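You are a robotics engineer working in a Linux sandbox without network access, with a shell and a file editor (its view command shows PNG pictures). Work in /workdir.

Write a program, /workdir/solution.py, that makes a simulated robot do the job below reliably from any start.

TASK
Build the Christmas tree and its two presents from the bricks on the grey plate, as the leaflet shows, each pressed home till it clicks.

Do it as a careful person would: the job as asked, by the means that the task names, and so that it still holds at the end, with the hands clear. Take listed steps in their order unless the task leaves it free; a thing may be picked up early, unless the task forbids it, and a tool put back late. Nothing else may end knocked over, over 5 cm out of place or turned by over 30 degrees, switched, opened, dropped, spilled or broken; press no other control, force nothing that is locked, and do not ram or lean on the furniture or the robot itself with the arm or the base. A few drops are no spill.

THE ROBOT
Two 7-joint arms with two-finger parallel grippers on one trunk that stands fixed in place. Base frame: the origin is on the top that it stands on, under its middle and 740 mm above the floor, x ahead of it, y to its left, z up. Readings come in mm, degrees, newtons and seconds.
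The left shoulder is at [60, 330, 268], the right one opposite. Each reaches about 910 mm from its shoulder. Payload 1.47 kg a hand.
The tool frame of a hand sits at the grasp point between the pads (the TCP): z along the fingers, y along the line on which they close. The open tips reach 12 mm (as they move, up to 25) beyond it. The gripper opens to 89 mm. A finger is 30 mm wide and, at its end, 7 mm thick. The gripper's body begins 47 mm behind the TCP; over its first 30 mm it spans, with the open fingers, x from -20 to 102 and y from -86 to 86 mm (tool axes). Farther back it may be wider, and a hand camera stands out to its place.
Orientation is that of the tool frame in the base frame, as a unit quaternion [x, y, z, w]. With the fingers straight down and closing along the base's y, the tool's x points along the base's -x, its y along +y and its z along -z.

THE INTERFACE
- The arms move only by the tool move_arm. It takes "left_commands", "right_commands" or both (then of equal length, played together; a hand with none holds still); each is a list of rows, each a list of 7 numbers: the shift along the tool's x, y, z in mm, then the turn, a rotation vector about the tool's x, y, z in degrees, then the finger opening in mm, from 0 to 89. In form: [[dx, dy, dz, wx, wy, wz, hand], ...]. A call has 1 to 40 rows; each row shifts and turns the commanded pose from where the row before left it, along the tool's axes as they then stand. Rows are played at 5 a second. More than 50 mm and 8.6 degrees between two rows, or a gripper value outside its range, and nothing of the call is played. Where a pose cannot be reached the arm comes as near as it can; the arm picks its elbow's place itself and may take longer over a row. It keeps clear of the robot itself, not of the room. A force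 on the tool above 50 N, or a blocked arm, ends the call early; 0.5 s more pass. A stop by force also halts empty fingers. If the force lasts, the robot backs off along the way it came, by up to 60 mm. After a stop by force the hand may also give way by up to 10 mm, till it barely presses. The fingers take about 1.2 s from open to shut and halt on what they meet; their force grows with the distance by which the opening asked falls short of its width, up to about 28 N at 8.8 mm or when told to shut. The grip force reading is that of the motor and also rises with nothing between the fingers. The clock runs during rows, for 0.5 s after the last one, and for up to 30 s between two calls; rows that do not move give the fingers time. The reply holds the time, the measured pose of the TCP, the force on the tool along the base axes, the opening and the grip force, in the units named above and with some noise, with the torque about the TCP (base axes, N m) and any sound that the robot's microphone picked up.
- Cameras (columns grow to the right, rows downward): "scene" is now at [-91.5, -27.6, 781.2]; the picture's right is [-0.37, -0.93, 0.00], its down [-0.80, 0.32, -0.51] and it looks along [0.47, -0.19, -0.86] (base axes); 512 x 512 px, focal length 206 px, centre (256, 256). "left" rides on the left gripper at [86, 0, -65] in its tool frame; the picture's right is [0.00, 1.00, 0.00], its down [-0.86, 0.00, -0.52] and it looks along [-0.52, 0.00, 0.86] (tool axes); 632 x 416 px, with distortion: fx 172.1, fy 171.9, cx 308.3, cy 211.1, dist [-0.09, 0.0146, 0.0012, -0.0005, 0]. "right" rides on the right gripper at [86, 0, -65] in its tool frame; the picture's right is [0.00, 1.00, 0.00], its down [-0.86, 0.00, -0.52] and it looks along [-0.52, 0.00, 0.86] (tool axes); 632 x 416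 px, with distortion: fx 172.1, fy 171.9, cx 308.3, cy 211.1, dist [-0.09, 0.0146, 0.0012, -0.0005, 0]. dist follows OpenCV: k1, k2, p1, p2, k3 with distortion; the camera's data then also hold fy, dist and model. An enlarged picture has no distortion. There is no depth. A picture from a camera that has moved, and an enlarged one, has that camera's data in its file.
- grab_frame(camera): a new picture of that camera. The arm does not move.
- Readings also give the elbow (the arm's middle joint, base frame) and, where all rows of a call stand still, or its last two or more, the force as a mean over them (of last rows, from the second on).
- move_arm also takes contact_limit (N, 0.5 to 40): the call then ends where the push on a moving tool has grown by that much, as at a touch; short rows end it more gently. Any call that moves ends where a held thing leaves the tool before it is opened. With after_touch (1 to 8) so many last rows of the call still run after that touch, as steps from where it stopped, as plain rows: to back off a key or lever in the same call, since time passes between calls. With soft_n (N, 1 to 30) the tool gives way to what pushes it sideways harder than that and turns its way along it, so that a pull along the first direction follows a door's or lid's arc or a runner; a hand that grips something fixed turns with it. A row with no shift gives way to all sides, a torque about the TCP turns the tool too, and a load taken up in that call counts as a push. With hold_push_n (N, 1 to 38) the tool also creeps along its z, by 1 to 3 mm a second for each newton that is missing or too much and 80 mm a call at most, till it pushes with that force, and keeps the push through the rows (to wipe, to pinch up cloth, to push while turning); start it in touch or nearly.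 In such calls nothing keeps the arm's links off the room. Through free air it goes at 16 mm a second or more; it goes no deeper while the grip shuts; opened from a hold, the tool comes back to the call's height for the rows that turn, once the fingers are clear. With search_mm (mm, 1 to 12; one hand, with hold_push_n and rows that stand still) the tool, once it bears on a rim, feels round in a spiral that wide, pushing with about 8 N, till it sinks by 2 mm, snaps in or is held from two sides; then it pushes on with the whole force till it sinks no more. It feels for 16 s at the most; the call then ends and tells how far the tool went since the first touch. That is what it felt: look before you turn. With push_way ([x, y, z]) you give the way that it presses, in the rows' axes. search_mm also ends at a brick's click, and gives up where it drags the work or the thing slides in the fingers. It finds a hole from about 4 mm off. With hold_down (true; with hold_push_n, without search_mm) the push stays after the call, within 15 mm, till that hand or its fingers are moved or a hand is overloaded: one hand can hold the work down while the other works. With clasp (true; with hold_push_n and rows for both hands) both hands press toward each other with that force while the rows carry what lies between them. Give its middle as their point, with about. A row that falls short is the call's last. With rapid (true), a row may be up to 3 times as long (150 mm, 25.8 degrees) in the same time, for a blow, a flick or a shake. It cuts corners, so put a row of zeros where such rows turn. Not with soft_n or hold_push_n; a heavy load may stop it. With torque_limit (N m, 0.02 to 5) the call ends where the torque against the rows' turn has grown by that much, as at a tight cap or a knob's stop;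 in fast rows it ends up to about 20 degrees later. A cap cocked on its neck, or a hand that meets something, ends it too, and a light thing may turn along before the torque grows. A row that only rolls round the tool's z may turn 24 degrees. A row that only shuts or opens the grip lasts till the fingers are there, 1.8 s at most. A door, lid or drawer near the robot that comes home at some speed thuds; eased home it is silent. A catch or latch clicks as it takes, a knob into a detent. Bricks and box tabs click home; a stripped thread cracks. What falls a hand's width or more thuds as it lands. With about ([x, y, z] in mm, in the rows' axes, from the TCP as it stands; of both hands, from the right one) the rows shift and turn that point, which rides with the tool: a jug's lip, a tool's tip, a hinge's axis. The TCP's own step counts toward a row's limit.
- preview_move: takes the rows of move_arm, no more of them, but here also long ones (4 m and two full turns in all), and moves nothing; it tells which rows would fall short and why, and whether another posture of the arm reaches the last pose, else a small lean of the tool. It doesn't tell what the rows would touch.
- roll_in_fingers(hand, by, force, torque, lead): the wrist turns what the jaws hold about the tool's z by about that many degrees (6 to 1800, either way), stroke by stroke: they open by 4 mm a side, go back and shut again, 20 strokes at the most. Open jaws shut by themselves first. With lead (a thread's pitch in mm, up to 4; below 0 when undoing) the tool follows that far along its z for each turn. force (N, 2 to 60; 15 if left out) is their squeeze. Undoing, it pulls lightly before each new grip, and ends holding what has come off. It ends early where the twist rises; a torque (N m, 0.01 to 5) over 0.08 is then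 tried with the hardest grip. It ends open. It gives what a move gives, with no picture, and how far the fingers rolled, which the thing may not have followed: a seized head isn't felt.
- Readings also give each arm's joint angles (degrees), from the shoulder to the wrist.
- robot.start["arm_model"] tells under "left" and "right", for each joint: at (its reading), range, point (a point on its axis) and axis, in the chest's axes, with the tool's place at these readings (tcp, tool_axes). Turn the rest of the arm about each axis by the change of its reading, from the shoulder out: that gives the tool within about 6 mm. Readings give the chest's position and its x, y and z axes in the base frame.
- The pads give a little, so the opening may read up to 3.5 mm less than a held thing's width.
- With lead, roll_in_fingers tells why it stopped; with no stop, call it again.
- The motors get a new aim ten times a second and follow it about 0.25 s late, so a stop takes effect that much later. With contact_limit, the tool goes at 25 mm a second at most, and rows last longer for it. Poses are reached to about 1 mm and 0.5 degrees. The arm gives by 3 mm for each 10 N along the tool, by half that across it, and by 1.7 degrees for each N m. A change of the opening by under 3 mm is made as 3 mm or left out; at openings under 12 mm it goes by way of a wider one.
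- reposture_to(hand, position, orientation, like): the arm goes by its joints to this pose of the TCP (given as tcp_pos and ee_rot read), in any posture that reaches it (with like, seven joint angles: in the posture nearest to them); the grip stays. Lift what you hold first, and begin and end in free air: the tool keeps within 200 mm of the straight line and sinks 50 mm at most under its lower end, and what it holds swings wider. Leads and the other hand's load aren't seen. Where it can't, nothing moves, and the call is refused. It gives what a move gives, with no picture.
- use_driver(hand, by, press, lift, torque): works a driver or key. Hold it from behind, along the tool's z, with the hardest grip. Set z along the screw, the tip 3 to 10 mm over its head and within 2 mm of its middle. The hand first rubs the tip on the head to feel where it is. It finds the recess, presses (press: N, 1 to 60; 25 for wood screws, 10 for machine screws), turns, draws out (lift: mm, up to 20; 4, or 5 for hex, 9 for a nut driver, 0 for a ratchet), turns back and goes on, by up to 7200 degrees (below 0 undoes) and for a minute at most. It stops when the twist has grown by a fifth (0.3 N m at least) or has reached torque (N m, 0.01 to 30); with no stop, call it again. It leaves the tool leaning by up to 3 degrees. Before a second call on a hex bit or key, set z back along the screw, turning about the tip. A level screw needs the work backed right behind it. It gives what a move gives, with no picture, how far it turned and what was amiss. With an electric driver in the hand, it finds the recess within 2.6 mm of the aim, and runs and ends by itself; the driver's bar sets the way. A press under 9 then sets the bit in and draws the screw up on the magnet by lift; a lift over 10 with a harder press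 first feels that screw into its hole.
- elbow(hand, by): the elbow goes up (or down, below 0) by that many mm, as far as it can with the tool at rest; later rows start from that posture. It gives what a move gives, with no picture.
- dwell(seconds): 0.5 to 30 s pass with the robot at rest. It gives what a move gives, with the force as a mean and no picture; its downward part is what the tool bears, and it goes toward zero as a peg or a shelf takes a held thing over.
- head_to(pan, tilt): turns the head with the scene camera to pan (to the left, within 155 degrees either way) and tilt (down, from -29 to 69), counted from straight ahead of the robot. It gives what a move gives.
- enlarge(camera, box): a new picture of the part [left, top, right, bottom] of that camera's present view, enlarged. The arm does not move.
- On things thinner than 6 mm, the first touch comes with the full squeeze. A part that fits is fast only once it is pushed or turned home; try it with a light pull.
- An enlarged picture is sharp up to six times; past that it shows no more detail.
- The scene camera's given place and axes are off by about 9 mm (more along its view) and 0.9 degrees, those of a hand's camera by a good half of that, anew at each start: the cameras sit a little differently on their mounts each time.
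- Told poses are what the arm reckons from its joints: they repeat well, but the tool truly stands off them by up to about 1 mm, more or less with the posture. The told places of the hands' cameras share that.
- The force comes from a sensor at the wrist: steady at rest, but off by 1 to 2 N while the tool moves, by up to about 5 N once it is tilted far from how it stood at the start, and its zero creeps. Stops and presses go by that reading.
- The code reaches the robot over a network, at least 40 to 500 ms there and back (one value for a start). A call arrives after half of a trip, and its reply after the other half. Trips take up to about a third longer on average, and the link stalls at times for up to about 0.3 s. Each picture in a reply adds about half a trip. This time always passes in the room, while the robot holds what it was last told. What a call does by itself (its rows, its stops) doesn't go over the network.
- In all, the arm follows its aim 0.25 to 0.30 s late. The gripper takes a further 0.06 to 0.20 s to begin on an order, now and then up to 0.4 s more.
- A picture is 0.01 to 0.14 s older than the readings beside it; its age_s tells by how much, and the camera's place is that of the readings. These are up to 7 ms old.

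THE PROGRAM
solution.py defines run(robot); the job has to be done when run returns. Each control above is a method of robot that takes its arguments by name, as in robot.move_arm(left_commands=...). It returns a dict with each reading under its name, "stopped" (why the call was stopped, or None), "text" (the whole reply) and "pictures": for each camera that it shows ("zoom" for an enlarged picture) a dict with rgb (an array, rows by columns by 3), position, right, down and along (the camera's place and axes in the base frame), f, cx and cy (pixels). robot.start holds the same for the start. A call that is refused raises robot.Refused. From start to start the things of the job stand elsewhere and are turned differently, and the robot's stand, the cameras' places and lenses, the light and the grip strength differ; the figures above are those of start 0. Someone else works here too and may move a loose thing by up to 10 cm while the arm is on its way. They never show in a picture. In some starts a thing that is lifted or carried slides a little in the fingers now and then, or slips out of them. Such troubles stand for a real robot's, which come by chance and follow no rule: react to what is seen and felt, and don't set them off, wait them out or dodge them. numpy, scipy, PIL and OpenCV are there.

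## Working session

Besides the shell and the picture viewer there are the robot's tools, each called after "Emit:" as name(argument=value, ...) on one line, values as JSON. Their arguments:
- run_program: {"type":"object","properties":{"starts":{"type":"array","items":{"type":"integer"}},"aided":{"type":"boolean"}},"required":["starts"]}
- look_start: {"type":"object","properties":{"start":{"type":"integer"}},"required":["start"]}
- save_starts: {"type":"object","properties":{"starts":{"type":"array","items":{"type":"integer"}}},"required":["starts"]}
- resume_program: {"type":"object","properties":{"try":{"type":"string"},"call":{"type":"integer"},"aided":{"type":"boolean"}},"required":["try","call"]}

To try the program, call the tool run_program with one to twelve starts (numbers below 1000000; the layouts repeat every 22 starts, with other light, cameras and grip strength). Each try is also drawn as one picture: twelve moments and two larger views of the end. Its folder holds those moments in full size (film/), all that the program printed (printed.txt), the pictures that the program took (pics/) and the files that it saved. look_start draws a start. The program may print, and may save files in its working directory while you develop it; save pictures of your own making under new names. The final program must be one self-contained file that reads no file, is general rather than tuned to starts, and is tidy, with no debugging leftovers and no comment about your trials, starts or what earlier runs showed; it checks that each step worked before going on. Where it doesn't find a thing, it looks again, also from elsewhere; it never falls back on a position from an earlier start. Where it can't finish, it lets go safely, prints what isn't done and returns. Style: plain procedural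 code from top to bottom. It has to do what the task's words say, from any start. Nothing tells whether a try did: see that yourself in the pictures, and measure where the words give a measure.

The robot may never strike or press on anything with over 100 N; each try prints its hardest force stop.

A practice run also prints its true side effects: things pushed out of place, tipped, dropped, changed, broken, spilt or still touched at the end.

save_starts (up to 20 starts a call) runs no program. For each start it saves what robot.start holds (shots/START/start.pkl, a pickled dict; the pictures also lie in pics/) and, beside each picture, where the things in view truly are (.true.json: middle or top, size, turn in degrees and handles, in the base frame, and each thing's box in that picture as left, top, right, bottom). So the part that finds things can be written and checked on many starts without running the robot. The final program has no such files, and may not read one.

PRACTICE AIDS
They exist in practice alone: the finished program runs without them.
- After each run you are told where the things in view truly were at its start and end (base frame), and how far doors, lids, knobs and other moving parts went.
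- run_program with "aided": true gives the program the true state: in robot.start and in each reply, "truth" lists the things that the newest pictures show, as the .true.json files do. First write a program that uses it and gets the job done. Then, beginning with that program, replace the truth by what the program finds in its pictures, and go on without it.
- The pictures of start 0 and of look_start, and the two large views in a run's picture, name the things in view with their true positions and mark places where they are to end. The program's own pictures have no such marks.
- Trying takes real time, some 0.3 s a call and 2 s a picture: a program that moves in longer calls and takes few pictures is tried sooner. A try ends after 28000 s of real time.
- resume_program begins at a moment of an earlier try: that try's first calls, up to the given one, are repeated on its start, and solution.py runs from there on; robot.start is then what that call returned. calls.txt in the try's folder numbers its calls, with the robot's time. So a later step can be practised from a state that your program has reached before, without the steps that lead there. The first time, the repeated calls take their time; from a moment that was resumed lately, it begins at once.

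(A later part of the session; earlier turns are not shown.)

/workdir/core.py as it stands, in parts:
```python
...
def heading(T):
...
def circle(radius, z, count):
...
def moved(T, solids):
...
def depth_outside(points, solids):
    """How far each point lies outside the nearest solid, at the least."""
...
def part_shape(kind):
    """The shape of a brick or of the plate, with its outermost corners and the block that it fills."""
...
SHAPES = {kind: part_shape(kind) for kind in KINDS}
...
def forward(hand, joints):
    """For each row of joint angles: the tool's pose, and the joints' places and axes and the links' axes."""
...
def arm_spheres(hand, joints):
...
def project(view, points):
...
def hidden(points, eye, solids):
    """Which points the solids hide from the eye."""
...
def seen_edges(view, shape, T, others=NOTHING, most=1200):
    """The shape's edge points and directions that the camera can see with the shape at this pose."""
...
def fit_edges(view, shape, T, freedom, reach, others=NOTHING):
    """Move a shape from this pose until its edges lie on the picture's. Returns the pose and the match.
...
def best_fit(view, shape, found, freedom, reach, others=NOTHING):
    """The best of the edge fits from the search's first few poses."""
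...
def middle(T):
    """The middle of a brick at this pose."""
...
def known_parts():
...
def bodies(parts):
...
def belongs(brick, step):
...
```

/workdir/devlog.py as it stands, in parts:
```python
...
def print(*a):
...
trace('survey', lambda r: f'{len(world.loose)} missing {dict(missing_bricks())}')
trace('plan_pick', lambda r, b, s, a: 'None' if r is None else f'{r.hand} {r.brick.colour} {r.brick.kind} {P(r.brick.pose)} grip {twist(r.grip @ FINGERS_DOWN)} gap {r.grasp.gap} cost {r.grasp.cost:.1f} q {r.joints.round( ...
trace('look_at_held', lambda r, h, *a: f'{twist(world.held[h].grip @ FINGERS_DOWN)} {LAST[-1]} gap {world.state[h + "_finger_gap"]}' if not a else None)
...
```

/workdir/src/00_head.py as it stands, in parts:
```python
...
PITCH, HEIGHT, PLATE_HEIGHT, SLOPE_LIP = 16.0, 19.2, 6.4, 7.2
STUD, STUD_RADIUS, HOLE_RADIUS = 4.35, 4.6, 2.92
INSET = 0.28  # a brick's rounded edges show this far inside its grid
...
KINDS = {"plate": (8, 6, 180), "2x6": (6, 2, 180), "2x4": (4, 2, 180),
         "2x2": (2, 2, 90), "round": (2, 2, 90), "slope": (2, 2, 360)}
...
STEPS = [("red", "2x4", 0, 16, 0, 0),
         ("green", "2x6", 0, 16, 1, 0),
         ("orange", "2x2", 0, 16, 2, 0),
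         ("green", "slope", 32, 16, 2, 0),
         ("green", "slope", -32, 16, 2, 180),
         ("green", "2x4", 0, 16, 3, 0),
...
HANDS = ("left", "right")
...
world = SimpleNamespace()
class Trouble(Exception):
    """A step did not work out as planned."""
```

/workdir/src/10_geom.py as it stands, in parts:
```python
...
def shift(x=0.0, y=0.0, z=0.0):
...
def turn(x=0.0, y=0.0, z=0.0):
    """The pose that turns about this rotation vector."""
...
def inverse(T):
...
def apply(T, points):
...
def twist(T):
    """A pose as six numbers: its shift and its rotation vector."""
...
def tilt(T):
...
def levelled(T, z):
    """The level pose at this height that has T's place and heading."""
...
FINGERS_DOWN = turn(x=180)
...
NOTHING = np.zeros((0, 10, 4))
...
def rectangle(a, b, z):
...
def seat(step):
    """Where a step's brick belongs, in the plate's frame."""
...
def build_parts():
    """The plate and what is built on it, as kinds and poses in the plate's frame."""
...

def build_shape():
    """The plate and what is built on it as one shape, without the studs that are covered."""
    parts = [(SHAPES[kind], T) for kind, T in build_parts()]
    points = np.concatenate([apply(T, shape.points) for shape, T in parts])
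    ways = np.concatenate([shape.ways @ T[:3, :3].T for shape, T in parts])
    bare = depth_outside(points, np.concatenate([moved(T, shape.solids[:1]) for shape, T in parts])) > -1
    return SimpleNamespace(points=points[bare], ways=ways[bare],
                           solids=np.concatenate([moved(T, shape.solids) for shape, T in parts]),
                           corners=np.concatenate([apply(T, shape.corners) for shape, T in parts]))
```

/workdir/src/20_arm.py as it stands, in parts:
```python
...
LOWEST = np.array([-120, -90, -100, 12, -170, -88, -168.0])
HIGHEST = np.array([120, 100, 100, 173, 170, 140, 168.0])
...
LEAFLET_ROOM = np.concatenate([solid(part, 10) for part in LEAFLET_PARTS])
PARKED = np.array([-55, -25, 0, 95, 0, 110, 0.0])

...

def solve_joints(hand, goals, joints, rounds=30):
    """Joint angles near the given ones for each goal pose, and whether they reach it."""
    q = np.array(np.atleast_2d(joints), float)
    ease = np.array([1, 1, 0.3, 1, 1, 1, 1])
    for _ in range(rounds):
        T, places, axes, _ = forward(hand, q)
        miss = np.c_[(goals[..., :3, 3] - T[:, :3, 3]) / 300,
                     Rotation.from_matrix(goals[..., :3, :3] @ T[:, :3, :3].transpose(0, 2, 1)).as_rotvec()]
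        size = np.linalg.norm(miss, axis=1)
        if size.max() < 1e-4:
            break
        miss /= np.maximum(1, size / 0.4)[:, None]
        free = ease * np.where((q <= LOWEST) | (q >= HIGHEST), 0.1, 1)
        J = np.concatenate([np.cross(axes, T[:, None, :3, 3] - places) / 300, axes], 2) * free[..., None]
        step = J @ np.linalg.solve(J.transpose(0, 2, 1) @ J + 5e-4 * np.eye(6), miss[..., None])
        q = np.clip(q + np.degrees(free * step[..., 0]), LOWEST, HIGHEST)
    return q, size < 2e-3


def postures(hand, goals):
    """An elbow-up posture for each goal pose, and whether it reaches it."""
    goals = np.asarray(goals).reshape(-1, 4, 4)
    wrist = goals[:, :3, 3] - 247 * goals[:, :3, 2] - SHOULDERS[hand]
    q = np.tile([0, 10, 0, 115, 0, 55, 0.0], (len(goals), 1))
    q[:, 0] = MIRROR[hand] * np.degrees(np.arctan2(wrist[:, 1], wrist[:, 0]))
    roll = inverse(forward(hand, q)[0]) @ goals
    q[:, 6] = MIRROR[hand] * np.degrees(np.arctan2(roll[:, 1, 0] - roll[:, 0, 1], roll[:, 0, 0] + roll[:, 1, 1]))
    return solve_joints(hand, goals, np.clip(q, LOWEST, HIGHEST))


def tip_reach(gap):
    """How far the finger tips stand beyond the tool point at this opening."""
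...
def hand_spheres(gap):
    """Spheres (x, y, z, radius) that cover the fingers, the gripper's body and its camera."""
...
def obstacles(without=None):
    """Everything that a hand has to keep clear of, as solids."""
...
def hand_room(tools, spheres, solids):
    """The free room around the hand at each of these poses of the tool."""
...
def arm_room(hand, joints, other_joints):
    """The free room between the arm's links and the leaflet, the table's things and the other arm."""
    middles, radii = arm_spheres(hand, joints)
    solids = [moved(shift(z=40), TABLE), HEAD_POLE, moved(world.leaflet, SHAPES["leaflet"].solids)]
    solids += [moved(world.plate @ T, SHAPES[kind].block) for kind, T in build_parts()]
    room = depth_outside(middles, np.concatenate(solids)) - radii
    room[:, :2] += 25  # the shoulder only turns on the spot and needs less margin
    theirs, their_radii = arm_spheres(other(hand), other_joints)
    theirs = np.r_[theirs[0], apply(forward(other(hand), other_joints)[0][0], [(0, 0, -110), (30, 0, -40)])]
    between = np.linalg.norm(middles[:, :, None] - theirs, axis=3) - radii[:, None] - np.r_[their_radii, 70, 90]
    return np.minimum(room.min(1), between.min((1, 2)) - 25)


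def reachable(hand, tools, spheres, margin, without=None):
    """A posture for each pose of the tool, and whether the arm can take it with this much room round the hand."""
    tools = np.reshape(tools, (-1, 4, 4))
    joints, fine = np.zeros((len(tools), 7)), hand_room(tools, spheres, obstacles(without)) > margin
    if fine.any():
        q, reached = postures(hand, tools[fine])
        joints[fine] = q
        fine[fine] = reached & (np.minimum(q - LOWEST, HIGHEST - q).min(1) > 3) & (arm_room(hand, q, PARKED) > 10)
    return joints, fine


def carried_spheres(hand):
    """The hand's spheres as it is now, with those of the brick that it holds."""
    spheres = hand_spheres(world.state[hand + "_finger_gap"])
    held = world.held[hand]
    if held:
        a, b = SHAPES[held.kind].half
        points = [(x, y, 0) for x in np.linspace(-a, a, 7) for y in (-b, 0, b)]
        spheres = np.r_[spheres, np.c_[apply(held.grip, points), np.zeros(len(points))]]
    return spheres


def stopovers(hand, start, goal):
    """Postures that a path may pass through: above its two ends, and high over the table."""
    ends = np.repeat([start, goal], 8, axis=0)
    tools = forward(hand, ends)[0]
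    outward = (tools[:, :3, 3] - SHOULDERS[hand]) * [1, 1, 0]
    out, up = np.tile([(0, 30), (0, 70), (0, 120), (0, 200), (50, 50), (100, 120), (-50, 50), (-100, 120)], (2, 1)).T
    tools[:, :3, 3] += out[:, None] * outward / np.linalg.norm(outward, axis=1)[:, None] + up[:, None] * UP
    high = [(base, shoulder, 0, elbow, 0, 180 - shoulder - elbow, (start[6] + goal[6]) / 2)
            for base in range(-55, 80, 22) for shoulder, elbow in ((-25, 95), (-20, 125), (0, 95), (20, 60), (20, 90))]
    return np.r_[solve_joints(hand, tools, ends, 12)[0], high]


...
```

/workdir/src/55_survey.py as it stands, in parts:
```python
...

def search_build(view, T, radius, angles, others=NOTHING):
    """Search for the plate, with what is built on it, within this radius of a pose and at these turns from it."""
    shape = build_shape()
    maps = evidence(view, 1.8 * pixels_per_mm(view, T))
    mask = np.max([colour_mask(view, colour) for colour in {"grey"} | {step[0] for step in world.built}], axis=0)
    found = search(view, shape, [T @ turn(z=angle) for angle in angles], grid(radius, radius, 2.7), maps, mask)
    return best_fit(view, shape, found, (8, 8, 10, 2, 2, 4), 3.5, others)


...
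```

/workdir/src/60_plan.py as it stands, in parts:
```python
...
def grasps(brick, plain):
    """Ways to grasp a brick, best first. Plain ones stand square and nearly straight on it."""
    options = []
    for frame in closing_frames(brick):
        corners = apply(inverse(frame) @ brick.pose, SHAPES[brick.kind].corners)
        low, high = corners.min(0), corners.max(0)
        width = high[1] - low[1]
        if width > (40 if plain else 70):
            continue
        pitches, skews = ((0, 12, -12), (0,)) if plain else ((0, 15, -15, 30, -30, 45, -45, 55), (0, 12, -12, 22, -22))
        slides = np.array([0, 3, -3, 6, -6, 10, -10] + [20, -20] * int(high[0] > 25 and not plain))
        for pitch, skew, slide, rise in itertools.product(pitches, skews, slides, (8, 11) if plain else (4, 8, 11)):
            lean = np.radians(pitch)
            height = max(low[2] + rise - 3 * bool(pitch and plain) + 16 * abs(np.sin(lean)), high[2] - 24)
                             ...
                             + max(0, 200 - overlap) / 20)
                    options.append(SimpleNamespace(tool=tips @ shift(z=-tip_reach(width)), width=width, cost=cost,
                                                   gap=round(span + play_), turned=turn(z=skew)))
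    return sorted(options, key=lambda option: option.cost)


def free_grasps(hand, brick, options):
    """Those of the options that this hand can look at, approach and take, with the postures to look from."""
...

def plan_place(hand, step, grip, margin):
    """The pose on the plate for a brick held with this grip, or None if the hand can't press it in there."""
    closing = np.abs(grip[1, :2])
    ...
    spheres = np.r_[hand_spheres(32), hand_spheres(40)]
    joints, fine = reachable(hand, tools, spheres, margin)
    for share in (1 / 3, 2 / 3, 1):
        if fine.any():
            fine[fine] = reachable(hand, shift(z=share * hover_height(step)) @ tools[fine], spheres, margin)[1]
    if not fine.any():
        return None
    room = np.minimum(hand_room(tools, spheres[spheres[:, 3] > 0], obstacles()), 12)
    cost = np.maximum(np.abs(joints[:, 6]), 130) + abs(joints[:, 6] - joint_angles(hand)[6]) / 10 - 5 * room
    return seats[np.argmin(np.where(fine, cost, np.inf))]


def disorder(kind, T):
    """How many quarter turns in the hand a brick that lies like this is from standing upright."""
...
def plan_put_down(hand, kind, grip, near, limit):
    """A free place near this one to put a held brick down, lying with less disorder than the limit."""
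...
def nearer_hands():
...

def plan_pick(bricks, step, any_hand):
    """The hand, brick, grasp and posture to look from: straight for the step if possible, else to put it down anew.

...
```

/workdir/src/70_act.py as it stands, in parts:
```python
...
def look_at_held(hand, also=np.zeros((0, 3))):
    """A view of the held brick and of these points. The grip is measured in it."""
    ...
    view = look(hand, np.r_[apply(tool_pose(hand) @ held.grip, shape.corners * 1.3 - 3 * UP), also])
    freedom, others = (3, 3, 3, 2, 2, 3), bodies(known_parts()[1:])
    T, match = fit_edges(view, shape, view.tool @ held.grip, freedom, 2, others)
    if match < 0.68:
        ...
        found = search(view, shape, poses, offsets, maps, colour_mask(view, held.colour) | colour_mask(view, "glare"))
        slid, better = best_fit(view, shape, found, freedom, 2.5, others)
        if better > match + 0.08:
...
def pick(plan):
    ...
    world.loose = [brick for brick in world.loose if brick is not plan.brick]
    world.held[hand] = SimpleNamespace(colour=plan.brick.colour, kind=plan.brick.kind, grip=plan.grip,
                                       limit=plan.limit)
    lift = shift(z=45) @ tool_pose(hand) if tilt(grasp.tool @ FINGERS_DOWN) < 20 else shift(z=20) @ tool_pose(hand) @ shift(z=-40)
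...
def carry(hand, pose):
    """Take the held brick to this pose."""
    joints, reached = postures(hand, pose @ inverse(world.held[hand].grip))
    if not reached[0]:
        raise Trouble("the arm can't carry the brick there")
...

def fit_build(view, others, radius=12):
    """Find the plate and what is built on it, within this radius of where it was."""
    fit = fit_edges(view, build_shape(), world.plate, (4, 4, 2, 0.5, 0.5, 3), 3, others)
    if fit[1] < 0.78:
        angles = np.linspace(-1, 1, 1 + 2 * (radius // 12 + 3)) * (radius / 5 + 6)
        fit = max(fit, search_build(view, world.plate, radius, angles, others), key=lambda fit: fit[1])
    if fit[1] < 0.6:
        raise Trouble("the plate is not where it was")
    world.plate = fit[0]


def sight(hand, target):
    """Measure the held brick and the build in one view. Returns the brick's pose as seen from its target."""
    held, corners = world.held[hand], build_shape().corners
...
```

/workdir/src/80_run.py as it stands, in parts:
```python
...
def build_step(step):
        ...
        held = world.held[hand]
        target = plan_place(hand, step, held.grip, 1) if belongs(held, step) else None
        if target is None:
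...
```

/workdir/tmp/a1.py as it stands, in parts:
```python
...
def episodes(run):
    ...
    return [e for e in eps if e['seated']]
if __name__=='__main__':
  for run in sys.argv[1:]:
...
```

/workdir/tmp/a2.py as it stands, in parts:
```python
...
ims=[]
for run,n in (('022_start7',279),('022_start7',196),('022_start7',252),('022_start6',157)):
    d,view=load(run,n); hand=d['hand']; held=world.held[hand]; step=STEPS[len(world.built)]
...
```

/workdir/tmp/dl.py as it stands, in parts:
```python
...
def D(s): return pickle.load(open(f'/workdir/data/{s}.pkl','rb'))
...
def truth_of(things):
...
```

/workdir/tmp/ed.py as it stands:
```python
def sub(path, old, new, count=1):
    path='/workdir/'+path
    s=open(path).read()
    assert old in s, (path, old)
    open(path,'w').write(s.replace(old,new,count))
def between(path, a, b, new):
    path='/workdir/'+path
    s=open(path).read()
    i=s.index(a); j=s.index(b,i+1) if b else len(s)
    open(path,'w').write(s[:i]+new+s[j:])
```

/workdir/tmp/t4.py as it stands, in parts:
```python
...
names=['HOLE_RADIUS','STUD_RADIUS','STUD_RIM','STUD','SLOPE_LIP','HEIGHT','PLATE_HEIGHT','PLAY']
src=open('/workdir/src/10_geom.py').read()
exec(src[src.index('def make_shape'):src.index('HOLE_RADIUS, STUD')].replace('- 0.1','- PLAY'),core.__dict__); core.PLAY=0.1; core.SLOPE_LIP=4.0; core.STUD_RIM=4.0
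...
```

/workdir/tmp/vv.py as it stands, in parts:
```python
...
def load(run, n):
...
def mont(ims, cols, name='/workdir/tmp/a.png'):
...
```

View /workdir/runs/023_start3/film.png

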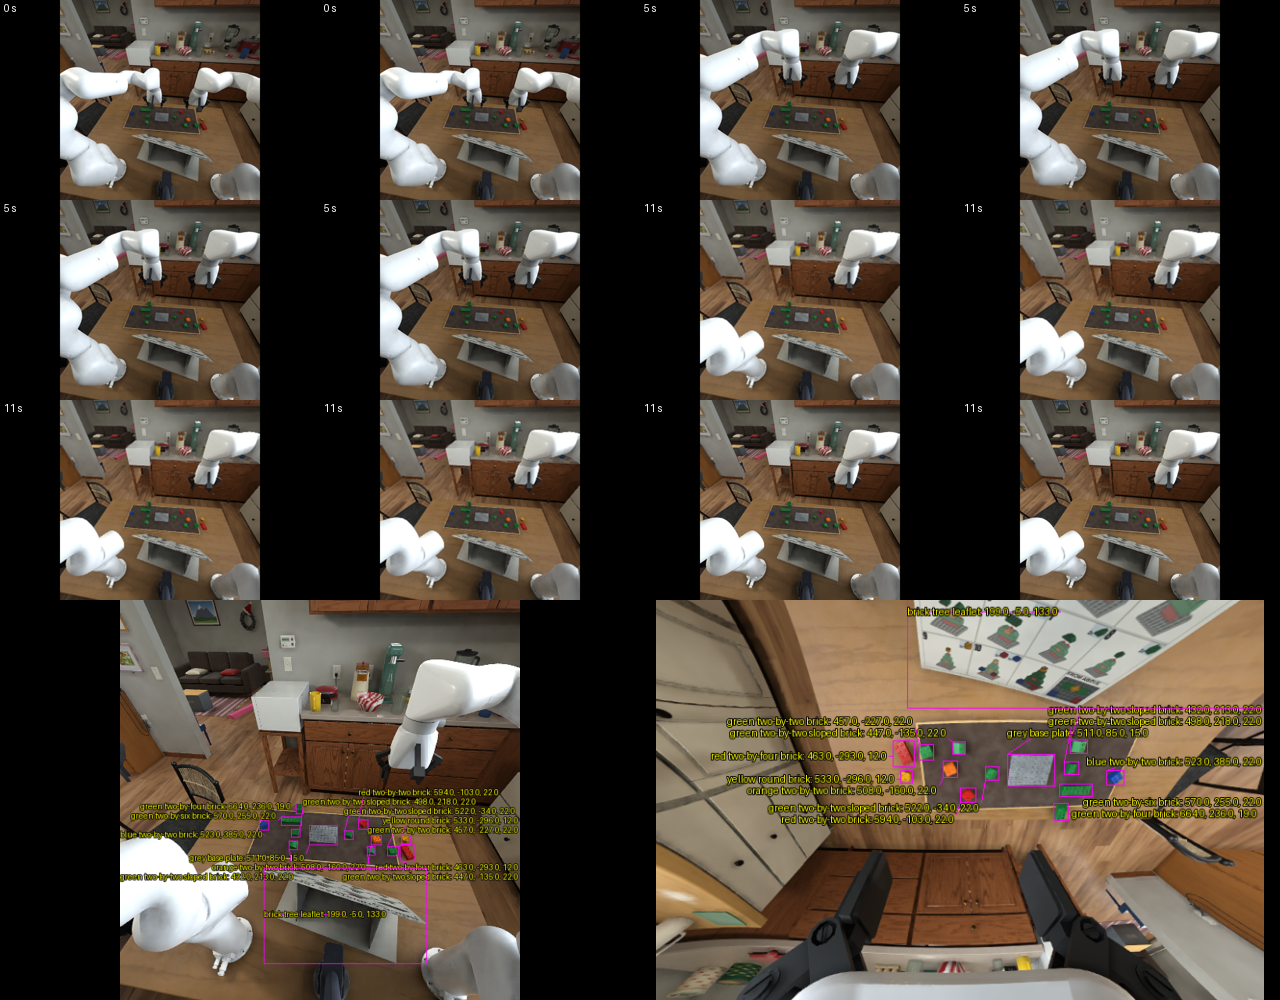

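```bash
cd /workdir && python3 - <<'E'
import sys; sys.path.insert(0,'/workdir/tmp')
from dl import *
import json,glob
print(D(3).keys())
for s in range(22):
    d=D(s)
    things=d.get('truth') or d['log'][0].get('truth')
    w=truth_of(things)
    if not hasattr(w,'leaflet'): continue
    out=[]
    world.leaflet,world.board,world.plate,world.built,world.loose=w.leaflet,w.board,w.plate,[],[]
    for hand in HANDS:
        J=np.arange(-60,100,10); q=np.tile([0,-30,0,60,0,100,0.],(len(J),1)); q[:,0]=J
        m,r=arm_spheres(hand,q)
        room=(depth_outside(m,moved(w.leaflet,SHAPES['leaflet'].solids))-r).min(1)
        if room.min()<50: out.append((hand,room.round().astype(int).tolist()))
    print(s,w.leaflet[:2,3].round(),round(heading(w.leaflet)),'plate',w.plate[:2,3].round(),out)
print(forward('right',[20,-30,0,60,0,100,0])[0][0].round(2),forward('right',[20,-30,0,60,0,100,0])[1].round())
E
```

```text
dict_keys(['truth', 'log', 'start'])
0 [535. 104.] 11 plate [ 482. -206.] []
1 [447. 104.] 2 plate [ 483. -209.] []
2 [ 593. -122.] 173 plate [601. 309.] []
3 [199.  -5.] 80 plate [511.  85.] [('left', [24, 29, 28, 33, 22, 33, 45, 57, 69, 80, 91, 99, 105, 109, 110, 109]), ('right', [27, 17, 11, 3, 0, 1, 8, 19, 31, 17, 27, 38, 51, 64, 78, 92])]
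4 [458. 112.] 14 plate [ 482. -206.] []
5 [472.  98.] -11 plate [ 482. -206.] []
6 [ 634. -103.] -180 plate [518. 206.] []
7 [379. 119.] -8 plate [ 482. -206.] [('left', [39, 25, 20, 30, 42, 55, 68, 82, 96, 109, 122, 133, 142, 149, 153, 155])]
8 [ 483. -103.] -179 plate [516. 204.] []
9 [381. 100.] 7 plate [ 418. -310.] [('left', [54, 51, 48, 47, 47, 50, 51, 53, 61, 73, 83, 92, 98, 104, 116, 128])]
10 [504. 112.] 2 plate [ 482. -206.] []
11 [514. 122.] 2 plate [ 482. -206.] []
12 [196. -23.] 92 plate [ 435. -219.] [('left', [23, 36, 28, 17, 15, 29, 37, 44, 21, 32, 41, 50, 56, 67, 80, 94]), ('right', [0, -8, -11, -7, 2, 13, 27, 25, 36, 47, 58, 66, 73, 74, 73, 72])]
13 [ 487. -105.] 180 plate [587. 123.] []
14 [182. -13.] 91 plate [506.  82.] [('left', [31, 25, 17, 11, 10, 14, 22, 33, 46, 24, 34, 42, 49, 54, 67, 80]), ('right', [10, -1, -10, -12, -8, 1, 13, 26, 21, 32, 42, 51, 58, 63, 65, 68])]
15 [ 558. -104.] -171 plate [518. 206.] []
16 [194. -17.] 99 plate [506.  82.] [('left', [23, 35, 29, 23, 19, 18, 19, 22, 28, 36, 45, 56, 69, 82, 96, 110]), ('right', [11, 7, 8, 15, 25, 23, 34, 46, 58, 70, 80, 88, 94, 97, 98, 97])]
17 [578. 121.] -7 plate [ 482. -206.] []
18 [538. 107.] 7 plate [ 482. -206.] []
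19 [198.  16.] 82 plate [506.  82.] [('left', [12, 8, 9, 16, 26, 23, 35, 47, 59, 70, 81, 88, 93, 97, 97, 96]), ('right', [22, 33, 28, 22, 18, 16, 17, 20, 25, 33, 42, 53, 66, 79, 93, 107])]
20 [ 490. -105.] -175 plate [518. 206.] []
21 [414. 115.] 2 plate [ 482. -206.] [('left', [38, 38, 31, 43, 56, 69, 83, 97, 110, 123, 134, 143, 151, 156, 156, 146])]
[[   0.6     0.34    0.72  286.48]
 [   0.22   -0.94    0.26 -247.57]
 [   0.77   -0.     -0.64  782.94]
 [   0.      0.      0.      1.  ]] [[[  60. -330.  268.]
  [  60. -330.  268.]
  [ -78. -380.  522.]
  [ -35. -365.  548.]
  [  63. -329.  883.]
  [  63. -329.  883.]
  [ 179. -287.  879.]]]
```

```bash
cd /workdir && python3 - <<'E'
import sys; sys.path.insert(0,'/workdir/tmp')
from ed import *
sub('src/20_arm.py','PARKED = np.array([-55, -25, 0, 95, 0, 110, 0.0])','PARKED = np.array([35, -35, 0, 80, 0, 110, 0.0])')
sub('src/20_arm.py','''def solve_joints(hand, goals, joints, rounds=30):
    """Joint angles near the given ones for each goal pose, and whether they reach it."""
    q = np.array(np.atleast_2d(joints), float)
    ease = np.array([1, 1, 0.3, 1, 1, 1, 1])
    for _ in range(rounds):''','''def solve_joints(hand, goals, joints, stiff):
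    """Joint angles near the given ones for each goal pose, and whether they reach it. One joint is kept stiff."""
    q = np.array(np.atleast_2d(joints), float)
    ease = np.where(np.arange(7) == stiff, 0.3 if stiff else 0.02, 1)
    for _ in range(30):''')
sub('src/20_arm.py','''def postures(hand, goals):
    """An elbow-up posture for each goal pose, and whether it reaches it."""''','''def postures(hand, goals, swivel=0):
    """An elbow-up posture for each goal pose, and whether it reaches it. With swivel, the elbow leans inward."""''')
sub('src/20_arm.py','''    return solve_joints(hand, goals, np.clip(q, LOWEST, HIGHEST))''','''    q += np.multiply(swivel, [1, 0, -1, 0, 0, 0, 0])
    return solve_joints(hand, goals, np.clip(q, LOWEST, HIGHEST), stiff=0 if swivel else 2)''')
sub('src/20_arm.py','solve_joints(hand, tools, ends, 12)[0]','solve_joints(hand, tools, ends, stiff=0)[0]')
sub('src/20_arm.py','room[:, :2] += 25','room[:, :2] += 8')
between('src/20_arm.py','    joints, fine = np.zeros((len(tools), 7)), hand_room','def carried_spheres','''    joints, fine = np.zeros((len(tools), 7)), np.zeros(len(tools), bool)
    unsolved = hand_room(tools, spheres, obstacles(without)) > margin
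    for swivel in (0, 20, 40, -20):
        if unsolved.any():
            q, reached = postures(hand, tools[unsolved], swivel)
            reached &= np.minimum(q - LOWEST, HIGHEST - q).min(1) > 3
            clear = arm_room(hand, q, PARKED) > 10
            joints[unsolved], fine[unsolved] = q, reached & clear
            unsolved[unsolved] = reached & ~clear
    return joints, fine


''')
sub('src/20_arm.py','for base in range(-55, 80, 22)','for base in range(-35, 80, 18)')
sub('src/70_act.py','''    joints, reached = postures(hand, pose @ inverse(world.held[hand].grip))
    if not reached[0]:''','''    joints, fine = reachable(hand, pose @ inverse(world.held[hand].grip), hand_spheres(32), 0)
    if not fine[0]:''')
# grasp carries its own grip
sub('src/60_plan.py','''                    options.append(SimpleNamespace(tool=tips @ shift(z=-tip_reach(width)), width=width, cost=cost,
                                                   gap=round(span + play_), turned=turn(z=skew)))''','''                    tool = tips @ shift(z=-tip_reach(width))
                    grip = inverse(tool) @ frame @ turn(z=skew) @ inverse(frame) @ brick.pose
                    options.append(SimpleNamespace(tool=tool, grip=grip, width=width, gap=round(span + play_), cost=cost))''')
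between('src/60_plan.py','def plan_pick',None,'''def plan_pick(bricks, step, lenient):
    """The hand, brick, grasp and posture to look from: straight for the step if possible, else to put it down anew.

    Unless lenient, it rather regrasps than use the farther hand or lose sight of the seat.
    """
    ways = sorted(itertools.product(nearer_hands(), (True, False)), key=lambda way: lenient and not way[1])
    for (hand, direct), brick in itertools.product(ways, bricks):
        if direct and (not belongs(brick, step) or tilt(brick.pose) > 45):
            continue
        limit = max(1, disorder(brick.kind, brick.pose))
        for grasp, joints in free_grasps(hand, brick, grasps(brick, direct))[:400]:
            if (plan_place(hand, step, grasp.grip, 2.5, lenient) if direct else
                    plan_put_down(hand, brick.kind, grasp.grip, middle(brick.pose), limit)) is not None:
                return SimpleNamespace(hand=hand, brick=brick, grasp=grasp, joints=joints, limit=limit)
    return None


''')
sub('src/60_plan.py','def plan_place(hand, step, grip, margin):','def plan_place(hand, step, grip, margin, lenient):')
sub('src/60_plan.py','''    joints, fine = reachable(hand, tools, spheres, margin)
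    for share in''','''    joints, fine = reachable(hand, tools, spheres, margin)
    top = apply(seat(step), rectangle(10, 10, HEIGHT + STUD))
    blind = np.array([hidden(top, eye[:3, 3], bodies(build_parts())).any()
                      for eye in seats @ inverse(grip) @ world.mount[hand]])
    fine &= lenient | ~blind
    for share in''')
sub('src/60_plan.py','''    return seats[np.argmin(np.where(fine, cost, np.inf))]''','''    return seats[np.argmin(np.where(fine, cost + 200 * blind, np.inf))]''')
sub('src/70_act.py','grip=plan.grip,\n                                       limit=plan.limit)','grip=grasp.grip, limit=plan.limit)')
sub('src/70_act.py','any_hand','lenient',9)
sub('src/80_run.py','plan_place(hand, step, held.grip, 1)','plan_place(hand, step, held.grip, 1, round_ > 0)')
sub('devlog.py','twist(r.grip @ FINGERS_DOWN)} gap','twist(r.grasp.grip @ FINGERS_DOWN)} gap')
# held fit: the pads leave no freedom to roll
sub('src/70_act.py','''    freedom, others = (3, 3, 3, 2, 2, 3), bodies(known_parts()[1:])
''','''    axes = np.abs(held.grip[:3, :3])  # flat between the pads, it can only slide along them and turn in their plane
    freedom, others = np.r_[(3, 1, 3) @ axes, (0.05, 0.7, 0.7) @ axes], bodies(known_parts()[1:])
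''')
sub('src/70_act.py','slid, better = best_fit(view, shape, found, freedom, 2.5, others)','slid, better = best_fit(view, shape, found, (3, 3, 3, 4, 4, 4), 2.5, others)')
# build fit: only what is not above the target
sub('src/10_geom.py','''def build_shape():
    """The plate and what is built on it as one shape, without the studs that are covered."""''','''def build_shape(ceiling=np.inf):
    """The plate and what is built on it as one shape, without covered studs and without edges above the ceiling."""''')
sub('src/10_geom.py','''    bare = depth_outside(points, np.concatenate([moved(T, shape.solids[:1]) for shape, T in parts])) > -1
''','''    bare = depth_outside(points, np.concatenate([moved(T, shape.solids[:1]) for shape, T in parts])) > -1
    bare &= points[:, 2] < ceiling
''')
sub('src/55_survey.py','''def search_build(view, T, radius, angles, others=NOTHING):
    """Search for the plate, with what is built on it, within this radius of a pose and at these turns from it."""
    shape = build_shape()
''','''def search_build(view, T, radius, angles, others=NOTHING, ceiling=np.inf):
    """Search for the plate, with what is built on it, within this radius of a pose and at these turns from it."""
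    shape = build_shape(ceiling)
''')
between('src/70_act.py','def fit_build','def sight','''def fit_build(view, others, radius=12):
    """Find the plate, and what is built on it up to the next brick's top, within this radius of where it was."""
    ceiling = seat(STEPS[len(world.built)])[2, 3] + HEIGHT + STUD + 1
    fit = fit_edges(view, build_shape(ceiling), world.plate, (4, 4, 2, 0.3, 0.3, 3), 3, others)
    if fit[1] < 0.74:
        angles = np.linspace(-1, 1, 1 + 2 * (radius // 12 + 3)) * (radius / 5 + 6)
        fit = max(fit, search_build(view, world.plate, radius, angles, others, ceiling), key=lambda fit: fit[1])
    if fit[1] < 0.58:
        raise Trouble("the plate is not where it was")
    world.plate = fit[0]


''')
E
python3 build.py devlog.py; cat > tmp/a5.py <<'E'
# replay the sights of each episode with the present code; print the seated offset
import sys; sys.path.insert(0,'/workdir/tmp')
from a1 import *
def replay(e):
    grip=plate=None; out=[]
    for n in [e['first']]+e['sights']:
        d,view=load(e['run'],n); hand=d['hand']; step=STEPS[len(world.built)]
        core.look=lambda h,p: view
        if grip is not None: world.held[hand].grip=grip
        if n==e['first']: core.look_at_held(hand); grip=world.held[hand].grip; continue
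        if plate is not None and n!=e['seated']: world.plate=plate
        target=min((seat(step)@turn(z=a) for a in range(0,360,90)),key=lambda S:np.abs(twist(inverse(world.plate@S)@view.tool@grip)[3:]).max())
        M.clear(); off=core.sight(hand,target); grip=world.held[hand].grip; plate=world.plate
        if n==e['seated']:
            F=target.copy(); F[:3,:3]=(inverse(world.plate)@levelled(view.tool@FINGERS_DOWN,0))[:3,:3]
            lab=step[1]+('+' if grip[0,0]>0 else '-')*(step[1]=='slope')+('P' if len(world.built)>9 else '')
            return lab,twist(inverse(F)@target@off@inverse(target)@F),M[0],M[-1],n
M=[]; fe=core.fit_edges
def fe2(*a,**k):
    r=fe(*a,**k); M.append(r[1]); return r
core.fit_edges=fe2
def report(runs,verbose=()):
    R=[]
    for run in runs:
        for e in episodes(run):
            r=replay(e); R.append(r)
            if r[0] in verbose: print(run,r[4],r[0],r[1],round(r[2],2),round(r[3],2))
    for lab in sorted({r[0] for r in R}):
        A=np.array([r[1] for r in R if r[0]==lab]); print('  ',lab.ljust(7),len(A),A.mean(0),A.std(0), np.mean([r[2:4] for r in R if r[0]==lab],0))
if __name__=='__main__': report(sys.argv[1:],('2x2P',))
E
time python3 tmp/a5.py 023_start{0,1,2,4,5}
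```

```text
023_start0 333 2x2P [-0.57  0.04 -0.33  0.05  0.59 -0.46] 0.79 0.82
023_start0 357 2x2P [-0.53 -0.56 -0.04 -1.42  0.4   1.42] 0.72 0.92
023_start1 337 2x2P [-0.95  0.22 -0.43  0.38  0.36 -0.3 ] 0.82 0.78
023_start1 376 2x2P [-0.25 -0.3   0.04 -0.57  0.09  0.51] 0.78 0.88
023_start2 372 2x2P [-1.02  0.07 -0.72  0.13  0.62 -0.03] 0.82 0.82
023_start2 413 2x2P [-0.99 -0.13 -0.62 -0.13  0.41 -0.  ] 0.83 0.82
023_start4 364 2x2P [-1.23  0.28 -0.96  0.67  0.36 -0.37] 0.8 0.82
023_start4 400 2x2P [-1.1   0.29 -0.93  0.65  0.   -0.57] 0.82 0.78
023_start5 366 2x2P [-0.93  0.08 -0.37 -0.23  0.37  0.48] 0.83 0.78
023_start5 390 2x2P [-0.59  0.13 -0.41  0.35  0.42 -0.29] 0.74 0.89
   2x2     10 [-0.36 -0.01 -0.3   0.05  0.01  0.1 ] [0.31 0.16 0.24 0.31 0.31 0.25] [0.84 0.83]
   2x2P    10 [-0.81  0.01 -0.48 -0.01  0.36  0.04] [0.29 0.26 0.32 0.6  0.18 0.58] [0.8  0.83]
   2x4     9 [-0.27 -0.02 -0.11  0.01  0.04 -0.  ] [0.27 0.14 0.14 0.47 0.11 0.08] [0.85 0.87]
   2x6     5 [-0.24  0.07 -0.16  0.35  0.08 -0.05] [0.05 0.1  0.09 0.3  0.02 0.03] [0.86 0.88]
   round   5 [-0.3   0.05 -0.54  0.05  0.4   0.02] [0.13 0.17 0.07 0.46 0.21 0.4 ] [0.8  0.78]
   slope+  9 [-0.11 -0.05  0.07 -0.02  0.17  0.  ] [0.75 0.19 0.43 0.49 0.57 0.49] [0.86 0.85]
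   slope-  11 [-0.16 -0.   -0.04 -0.02  0.11 -0.03] [0.42 0.33 0.38 0.7  0.16 0.73] [0.81 0.85]
real	0m26.149s
user	0m51.492s
sys	0m0.243s
```

```bash
cd /workdir && cat > tmp/a6.py <<'E'
import sys; sys.path.insert(0,'/workdir/tmp')
from a1 import *
ims=[]
for run,n in zip(sys.argv[1::2],sys.argv[2::2]):
    d,view=load(run,n); hand=d['hand']; held=world.held[hand]; step=STEPS[len(world.built)]
    core.look=lambda h,p: view
    print(twist(core.sight(hand,seat(step))))
    s=2
    img=cv2.resize(d['pic']['rgb'][...,::-1],None,fx=s,fy=s,interpolation=cv2.INTER_CUBIC)
    img=(255*(img/255.)**0.6).astype(np.uint8)
    S=view.tool@held.grip
    for sh,TT,col,o in ((SHAPES[held.kind],S,(255,255,0),NOTHING),(build_shape(seat(step)[2,3]+25),world.plate,(0,255,255),moved(S,SHAPES[held.kind].solids))):
        p,_=seen_edges(view,sh,TT,o,most=4000)
        for x,y in (project(view,apply(TT,p))+0.5)*s-0.5: cv2.circle(img,(int(round(x)),int(round(y))),1,col,-1)
    ims.append(img)
mont(ims,1)
E
python3 tmp/a6.py 023_start2 372 023_start0 357
```

```text
[-0.02  1.02 -0.72  0.54 -0.44 90.1 ]
[-0.11 -0.58 -0.07 -0.18  0.51 90.05]
```

View /workdir/tmp/a.png

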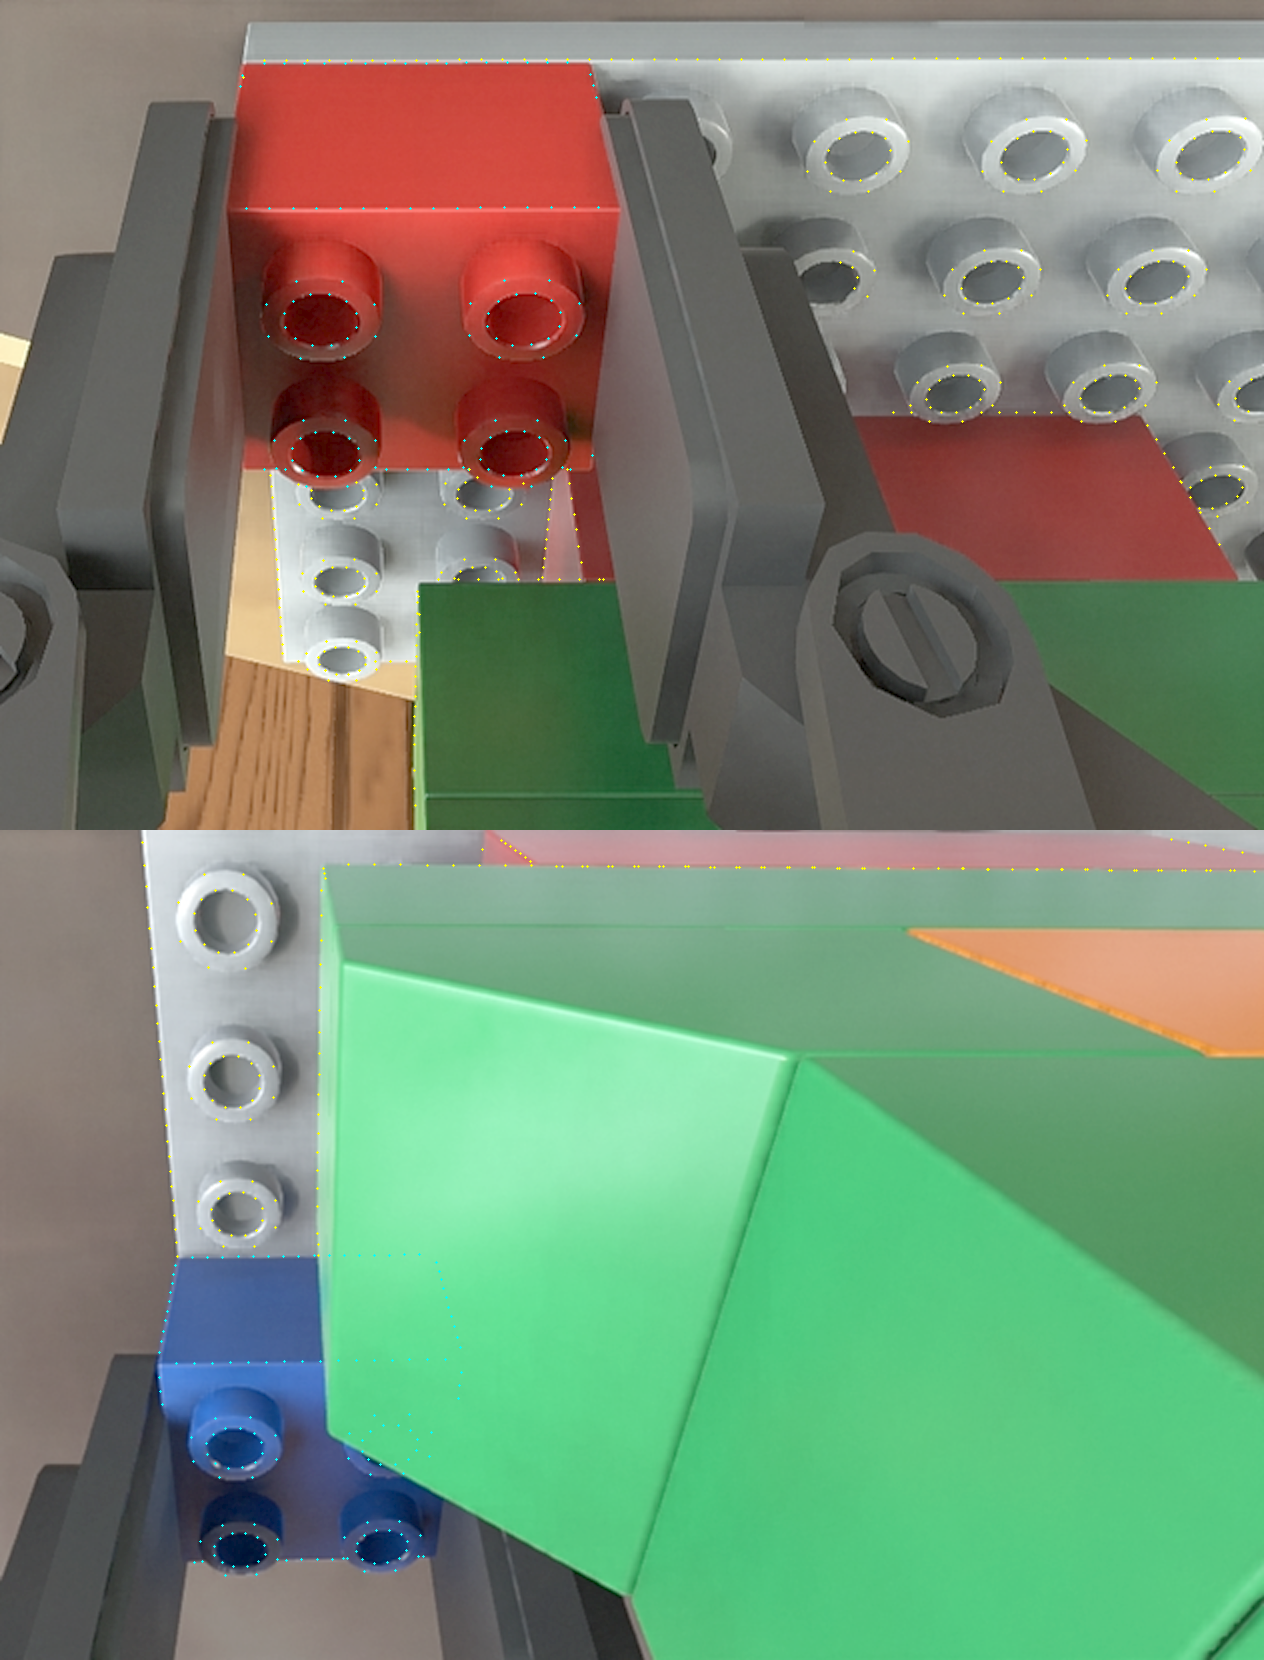

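```bash
cd /workdir && cat > tmp/a7.py <<'E'
import sys; sys.path.insert(0,'/workdir/tmp')
from a5 import *
def setup(**k):
    d=dict(SLOPE_LIP=7.2,STUD=4.35,HOLE_RADIUS=2.92,STUD_RADIUS=4.6,INSET=0.28); d.update(k)
    for a,b in d.items(): setattr(core,a,b)
    for kk in KINDS: SHAPES[kk]=core.part_shape(kk)
runs=[f'023_start{s}' for s in (0,2,4,5)]+['022_start6','022_start7']
for k in eval(sys.argv[1]):
    print(k); setup(**k); report(runs)
E
export OMP_NUM_THREADS=1 OPENBLAS_NUM_THREADS=1; python3 tmp/a7.py '[dict(),dict(STUD=4.6),dict(STUD=4.6,INSET=0.36)]' > tmp/o1.txt & python3 tmp/a7.py '[dict(STUD=4.1),dict(STUD_RADIUS=4.45,HOLE_RADIUS=3.05),dict(INSET=0.36)]' > tmp/o2.txt; wait; cat tmp/o1.txt tmp/o2.txt | sed -e 's/  */ /g'
```

```text
{}
 2x2 12 [-0.23 -0.02 -0.2 0.02 -0.04 0.04] [0.33 0.1 0.23 0.24 0.33 0.26] [0.84 0.85]
 2x2P 8 [-0.87 0.03 -0.55 0.01 0.4 0.02] [0.25 0.25 0.3 0.62 0.17 0.61] [0.8 0.83]
 2x4 12 [-0.14 -0. -0.06 0.07 0.02 -0.02] [0.24 0.14 0.12 0.45 0.11 0.08] [0.84 0.87]
 2x6 6 [-0.23 -0.02 -0.14 0.08 0.12 -0.02] [0.05 0.08 0.09 0.26 0.11 0.04] [0.87 0.88]
 round 5 [-0.21 0.02 -0.52 -0.02 0.24 0.06] [0.2 0.14 0.09 0.43 0.32 0.35] [0.81 0.81]
 slope+ 11 [-0.3 0.03 0.03 0.32 0.61 -0.31] [0.82 0.22 0.43 0.86 0.88 0.86] [0.83 0.86]
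 slope- 13 [ 0.32 -0.06 0.51 -0.09 -3.71 0.08] [ 1.3 0.34 1.56 0.74 13.14 0.73] [0.81 0.85]
{'STUD': 4.6}
 2x2 12 [-0.29 -0.02 -0.35 0.02 0.02 0.03] [0.5 0.1 0.28 0.24 0.42 0.25] [0.82 0.83]
 2x2P 8 [-1.29 -0.04 -0.83 -0.03 0.78 0. ] [0.34 0.26 0.4 0.68 0.2 0.67] [0.77 0.8 ]
 2x4 12 [-0.23 0. -0.19 0.06 0.06 -0.03] [0.16 0.15 0.16 0.45 0.14 0.1 ] [0.83 0.84]
 2x6 6 [-0.3 -0.03 -0.22 0.09 0.13 -0.03] [0.04 0.09 0.1 0.27 0.11 0.05] [0.86 0.86]
 round 5 [-0.32 0.02 -0.79 -0.04 0.41 0.06] [0.23 0.15 0.1 0.43 0.28 0.34] [0.81 0.81]
 slope+ 11 [-0.66 0.07 -0.22 0.39 0.7 -0.33] [0.69 0.24 0.38 0.91 0.74 0.89] [0.81 0.84]
 slope- 13 [-0.04 -0.06 0.27 -0.09 -3.47 0.11] [ 0.66 0.35 0.76 0.74 13.21 0.73] [0.79 0.83]
{'STUD': 4.6, 'INSET': 0.36}
 2x2 12 [-0.06 -0.02 -0.28 0. -0.16 0.05] [0.41 0.09 0.29 0.25 0.42 0.28] [0.81 0.82]
 2x2P 8 [-1.12 -0. -0.73 0. 0.61 0.05] [0.36 0.25 0.42 0.63 0.24 0.67] [0.76 0.8 ]
 2x4 12 [ 0.09 0. -0.05 0.03 -0.11 -0.02] [0.17 0.15 0.16 0.45 0.15 0.1 ] [0.82 0.83]
 2x6 6 [-0.08 -0.03 -0.11 0.08 0. -0.03] [0.07 0.09 0.12 0.25 0.11 0.05] [0.85 0.84]
 round 5 [-0.48 0.02 -1. -0.04 0.35 0.1 ] [0.29 0.16 0.15 0.42 0.3 0.36] [0.8 0.79]
 slope+ 11 [-0.51 0.06 -0.1 0.39 0.7 -0.33] [0.7 0.24 0.42 0.88 0.7 0.88] [0.8 0.83]
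 slope- 13 [ 0.37 -0.05 0.66 -0.07 -3.4 0.1 ] [ 1.37 0.33 1.63 0.74 13.24 0.72] [0.79 0.81]
{'STUD': 4.1}
 2x2 12 [ 0.01 -0.03 -0.01 0.02 -0.24 0.03] [0.28 0.1 0.21 0.24 0.5 0.26] [0.84 0.85]
 2x2P 8 [-0.51 0.03 -0.39 0.01 -0.04 -0.06] [0.23 0.27 0.3 0.6 0.32 0.6 ] [0.79 0.87]
 2x4 12 [-0.04 -0. 0.05 0.06 -0.03 -0. ] [0.17 0.13 0.13 0.45 0.1 0.07] [0.84 0.88]
 2x6 6 [-0.17 -0.01 -0.08 0.05 0.04 -0.01] [0.07 0.08 0.09 0.25 0.09 0.04] [0.87 0.89]
 round 5 [ 0.07 0.01 -0.12 -0.01 -0.24 0.09] [0.07 0.11 0.13 0.43 0.43 0.33] [0.79 0.83]
 slope+ 11 [ 0.25 0. 0.36 0.29 0.55 -0.33] [0.67 0.19 0.29 0.84 0.75 0.81] [0.83 0.86]
 slope- 13 [ 0.13 -0.05 0.09 -0.11 -0.23 0.07] [0.36 0.32 0.33 0.73 0.21 0.74] [0.8 0.87]
{'STUD_RADIUS': 4.45, 'HOLE_RADIUS': 3.05}
 2x2 12 [-0.22 -0.02 -0.26 0.01 -0.13 0.02] [0.36 0.12 0.24 0.24 0.54 0.31] [0.83 0.8 ]
 2x2P 8 [-0.74 0.01 -0.61 -0.02 0.26 -0.05] [0.16 0.3 0.27 0.63 0.37 0.7 ] [0.76 0.78]
 2x4 12 [-0.2 -0.01 -0.09 0.08 -0.02 -0.02] [0.24 0.13 0.12 0.46 0.13 0.08] [0.82 0.8 ]
 2x6 6 [-0.25 -0.02 -0.15 0.08 0.15 -0.04] [0.06 0.09 0.1 0.27 0.04 0.05] [0.83 0.81]
 round 5 [-0.17 0.04 -0.48 -0.05 0.16 0.1 ] [0.16 0.12 0.19 0.43 0.23 0.49] [0.78 0.79]
 slope+ 11 [-0.29 0.03 0.02 0.32 0.52 -0.33] [0.88 0.21 0.46 0.85 0.92 0.87] [0.83 0.82]
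 slope- 13 [-0.09 -0.07 -0.06 -0.1 0.12 0.16] [0.53 0.34 0.44 0.73 0.22 0.81] [0.8 0.8]
{'INSET': 0.36}
 2x2 12 [-0.18 -0.02 -0.22 0.01 -0.03 0.04] [0.4 0.09 0.3 0.24 0.35 0.26] [0.84 0.84]
 2x2P 8 [-0.76 0.01 -0.5 0.01 0.41 0.01] [0.29 0.25 0.3 0.62 0.21 0.62] [0.78 0.84]
 2x4 12 [ 0.1 0. 0.02 0.05 -0.09 -0.02] [0.2 0.14 0.13 0.46 0.11 0.09] [0.84 0.86]
 2x6 6 [-0.03 -0.03 -0.05 0.08 0.03 -0.03] [0.06 0.09 0.11 0.26 0.11 0.04] [0.86 0.87]
 round 5 [-0.32 0.02 -0.71 -0.02 0.15 0.09] [0.18 0.14 0.11 0.42 0.31 0.36] [0.8 0.8]
 slope+ 11 [-0.16 0.02 0.1 0.34 0.58 -0.33] [0.86 0.23 0.41 0.87 0.93 0.87] [0.83 0.84]
 slope- 13 [ 0.5 -0.04 0.63 -0.08 -3.63 0.06] [ 1.3 0.32 1.55 0.74 13.18 0.69] [0.8 0.84]
```

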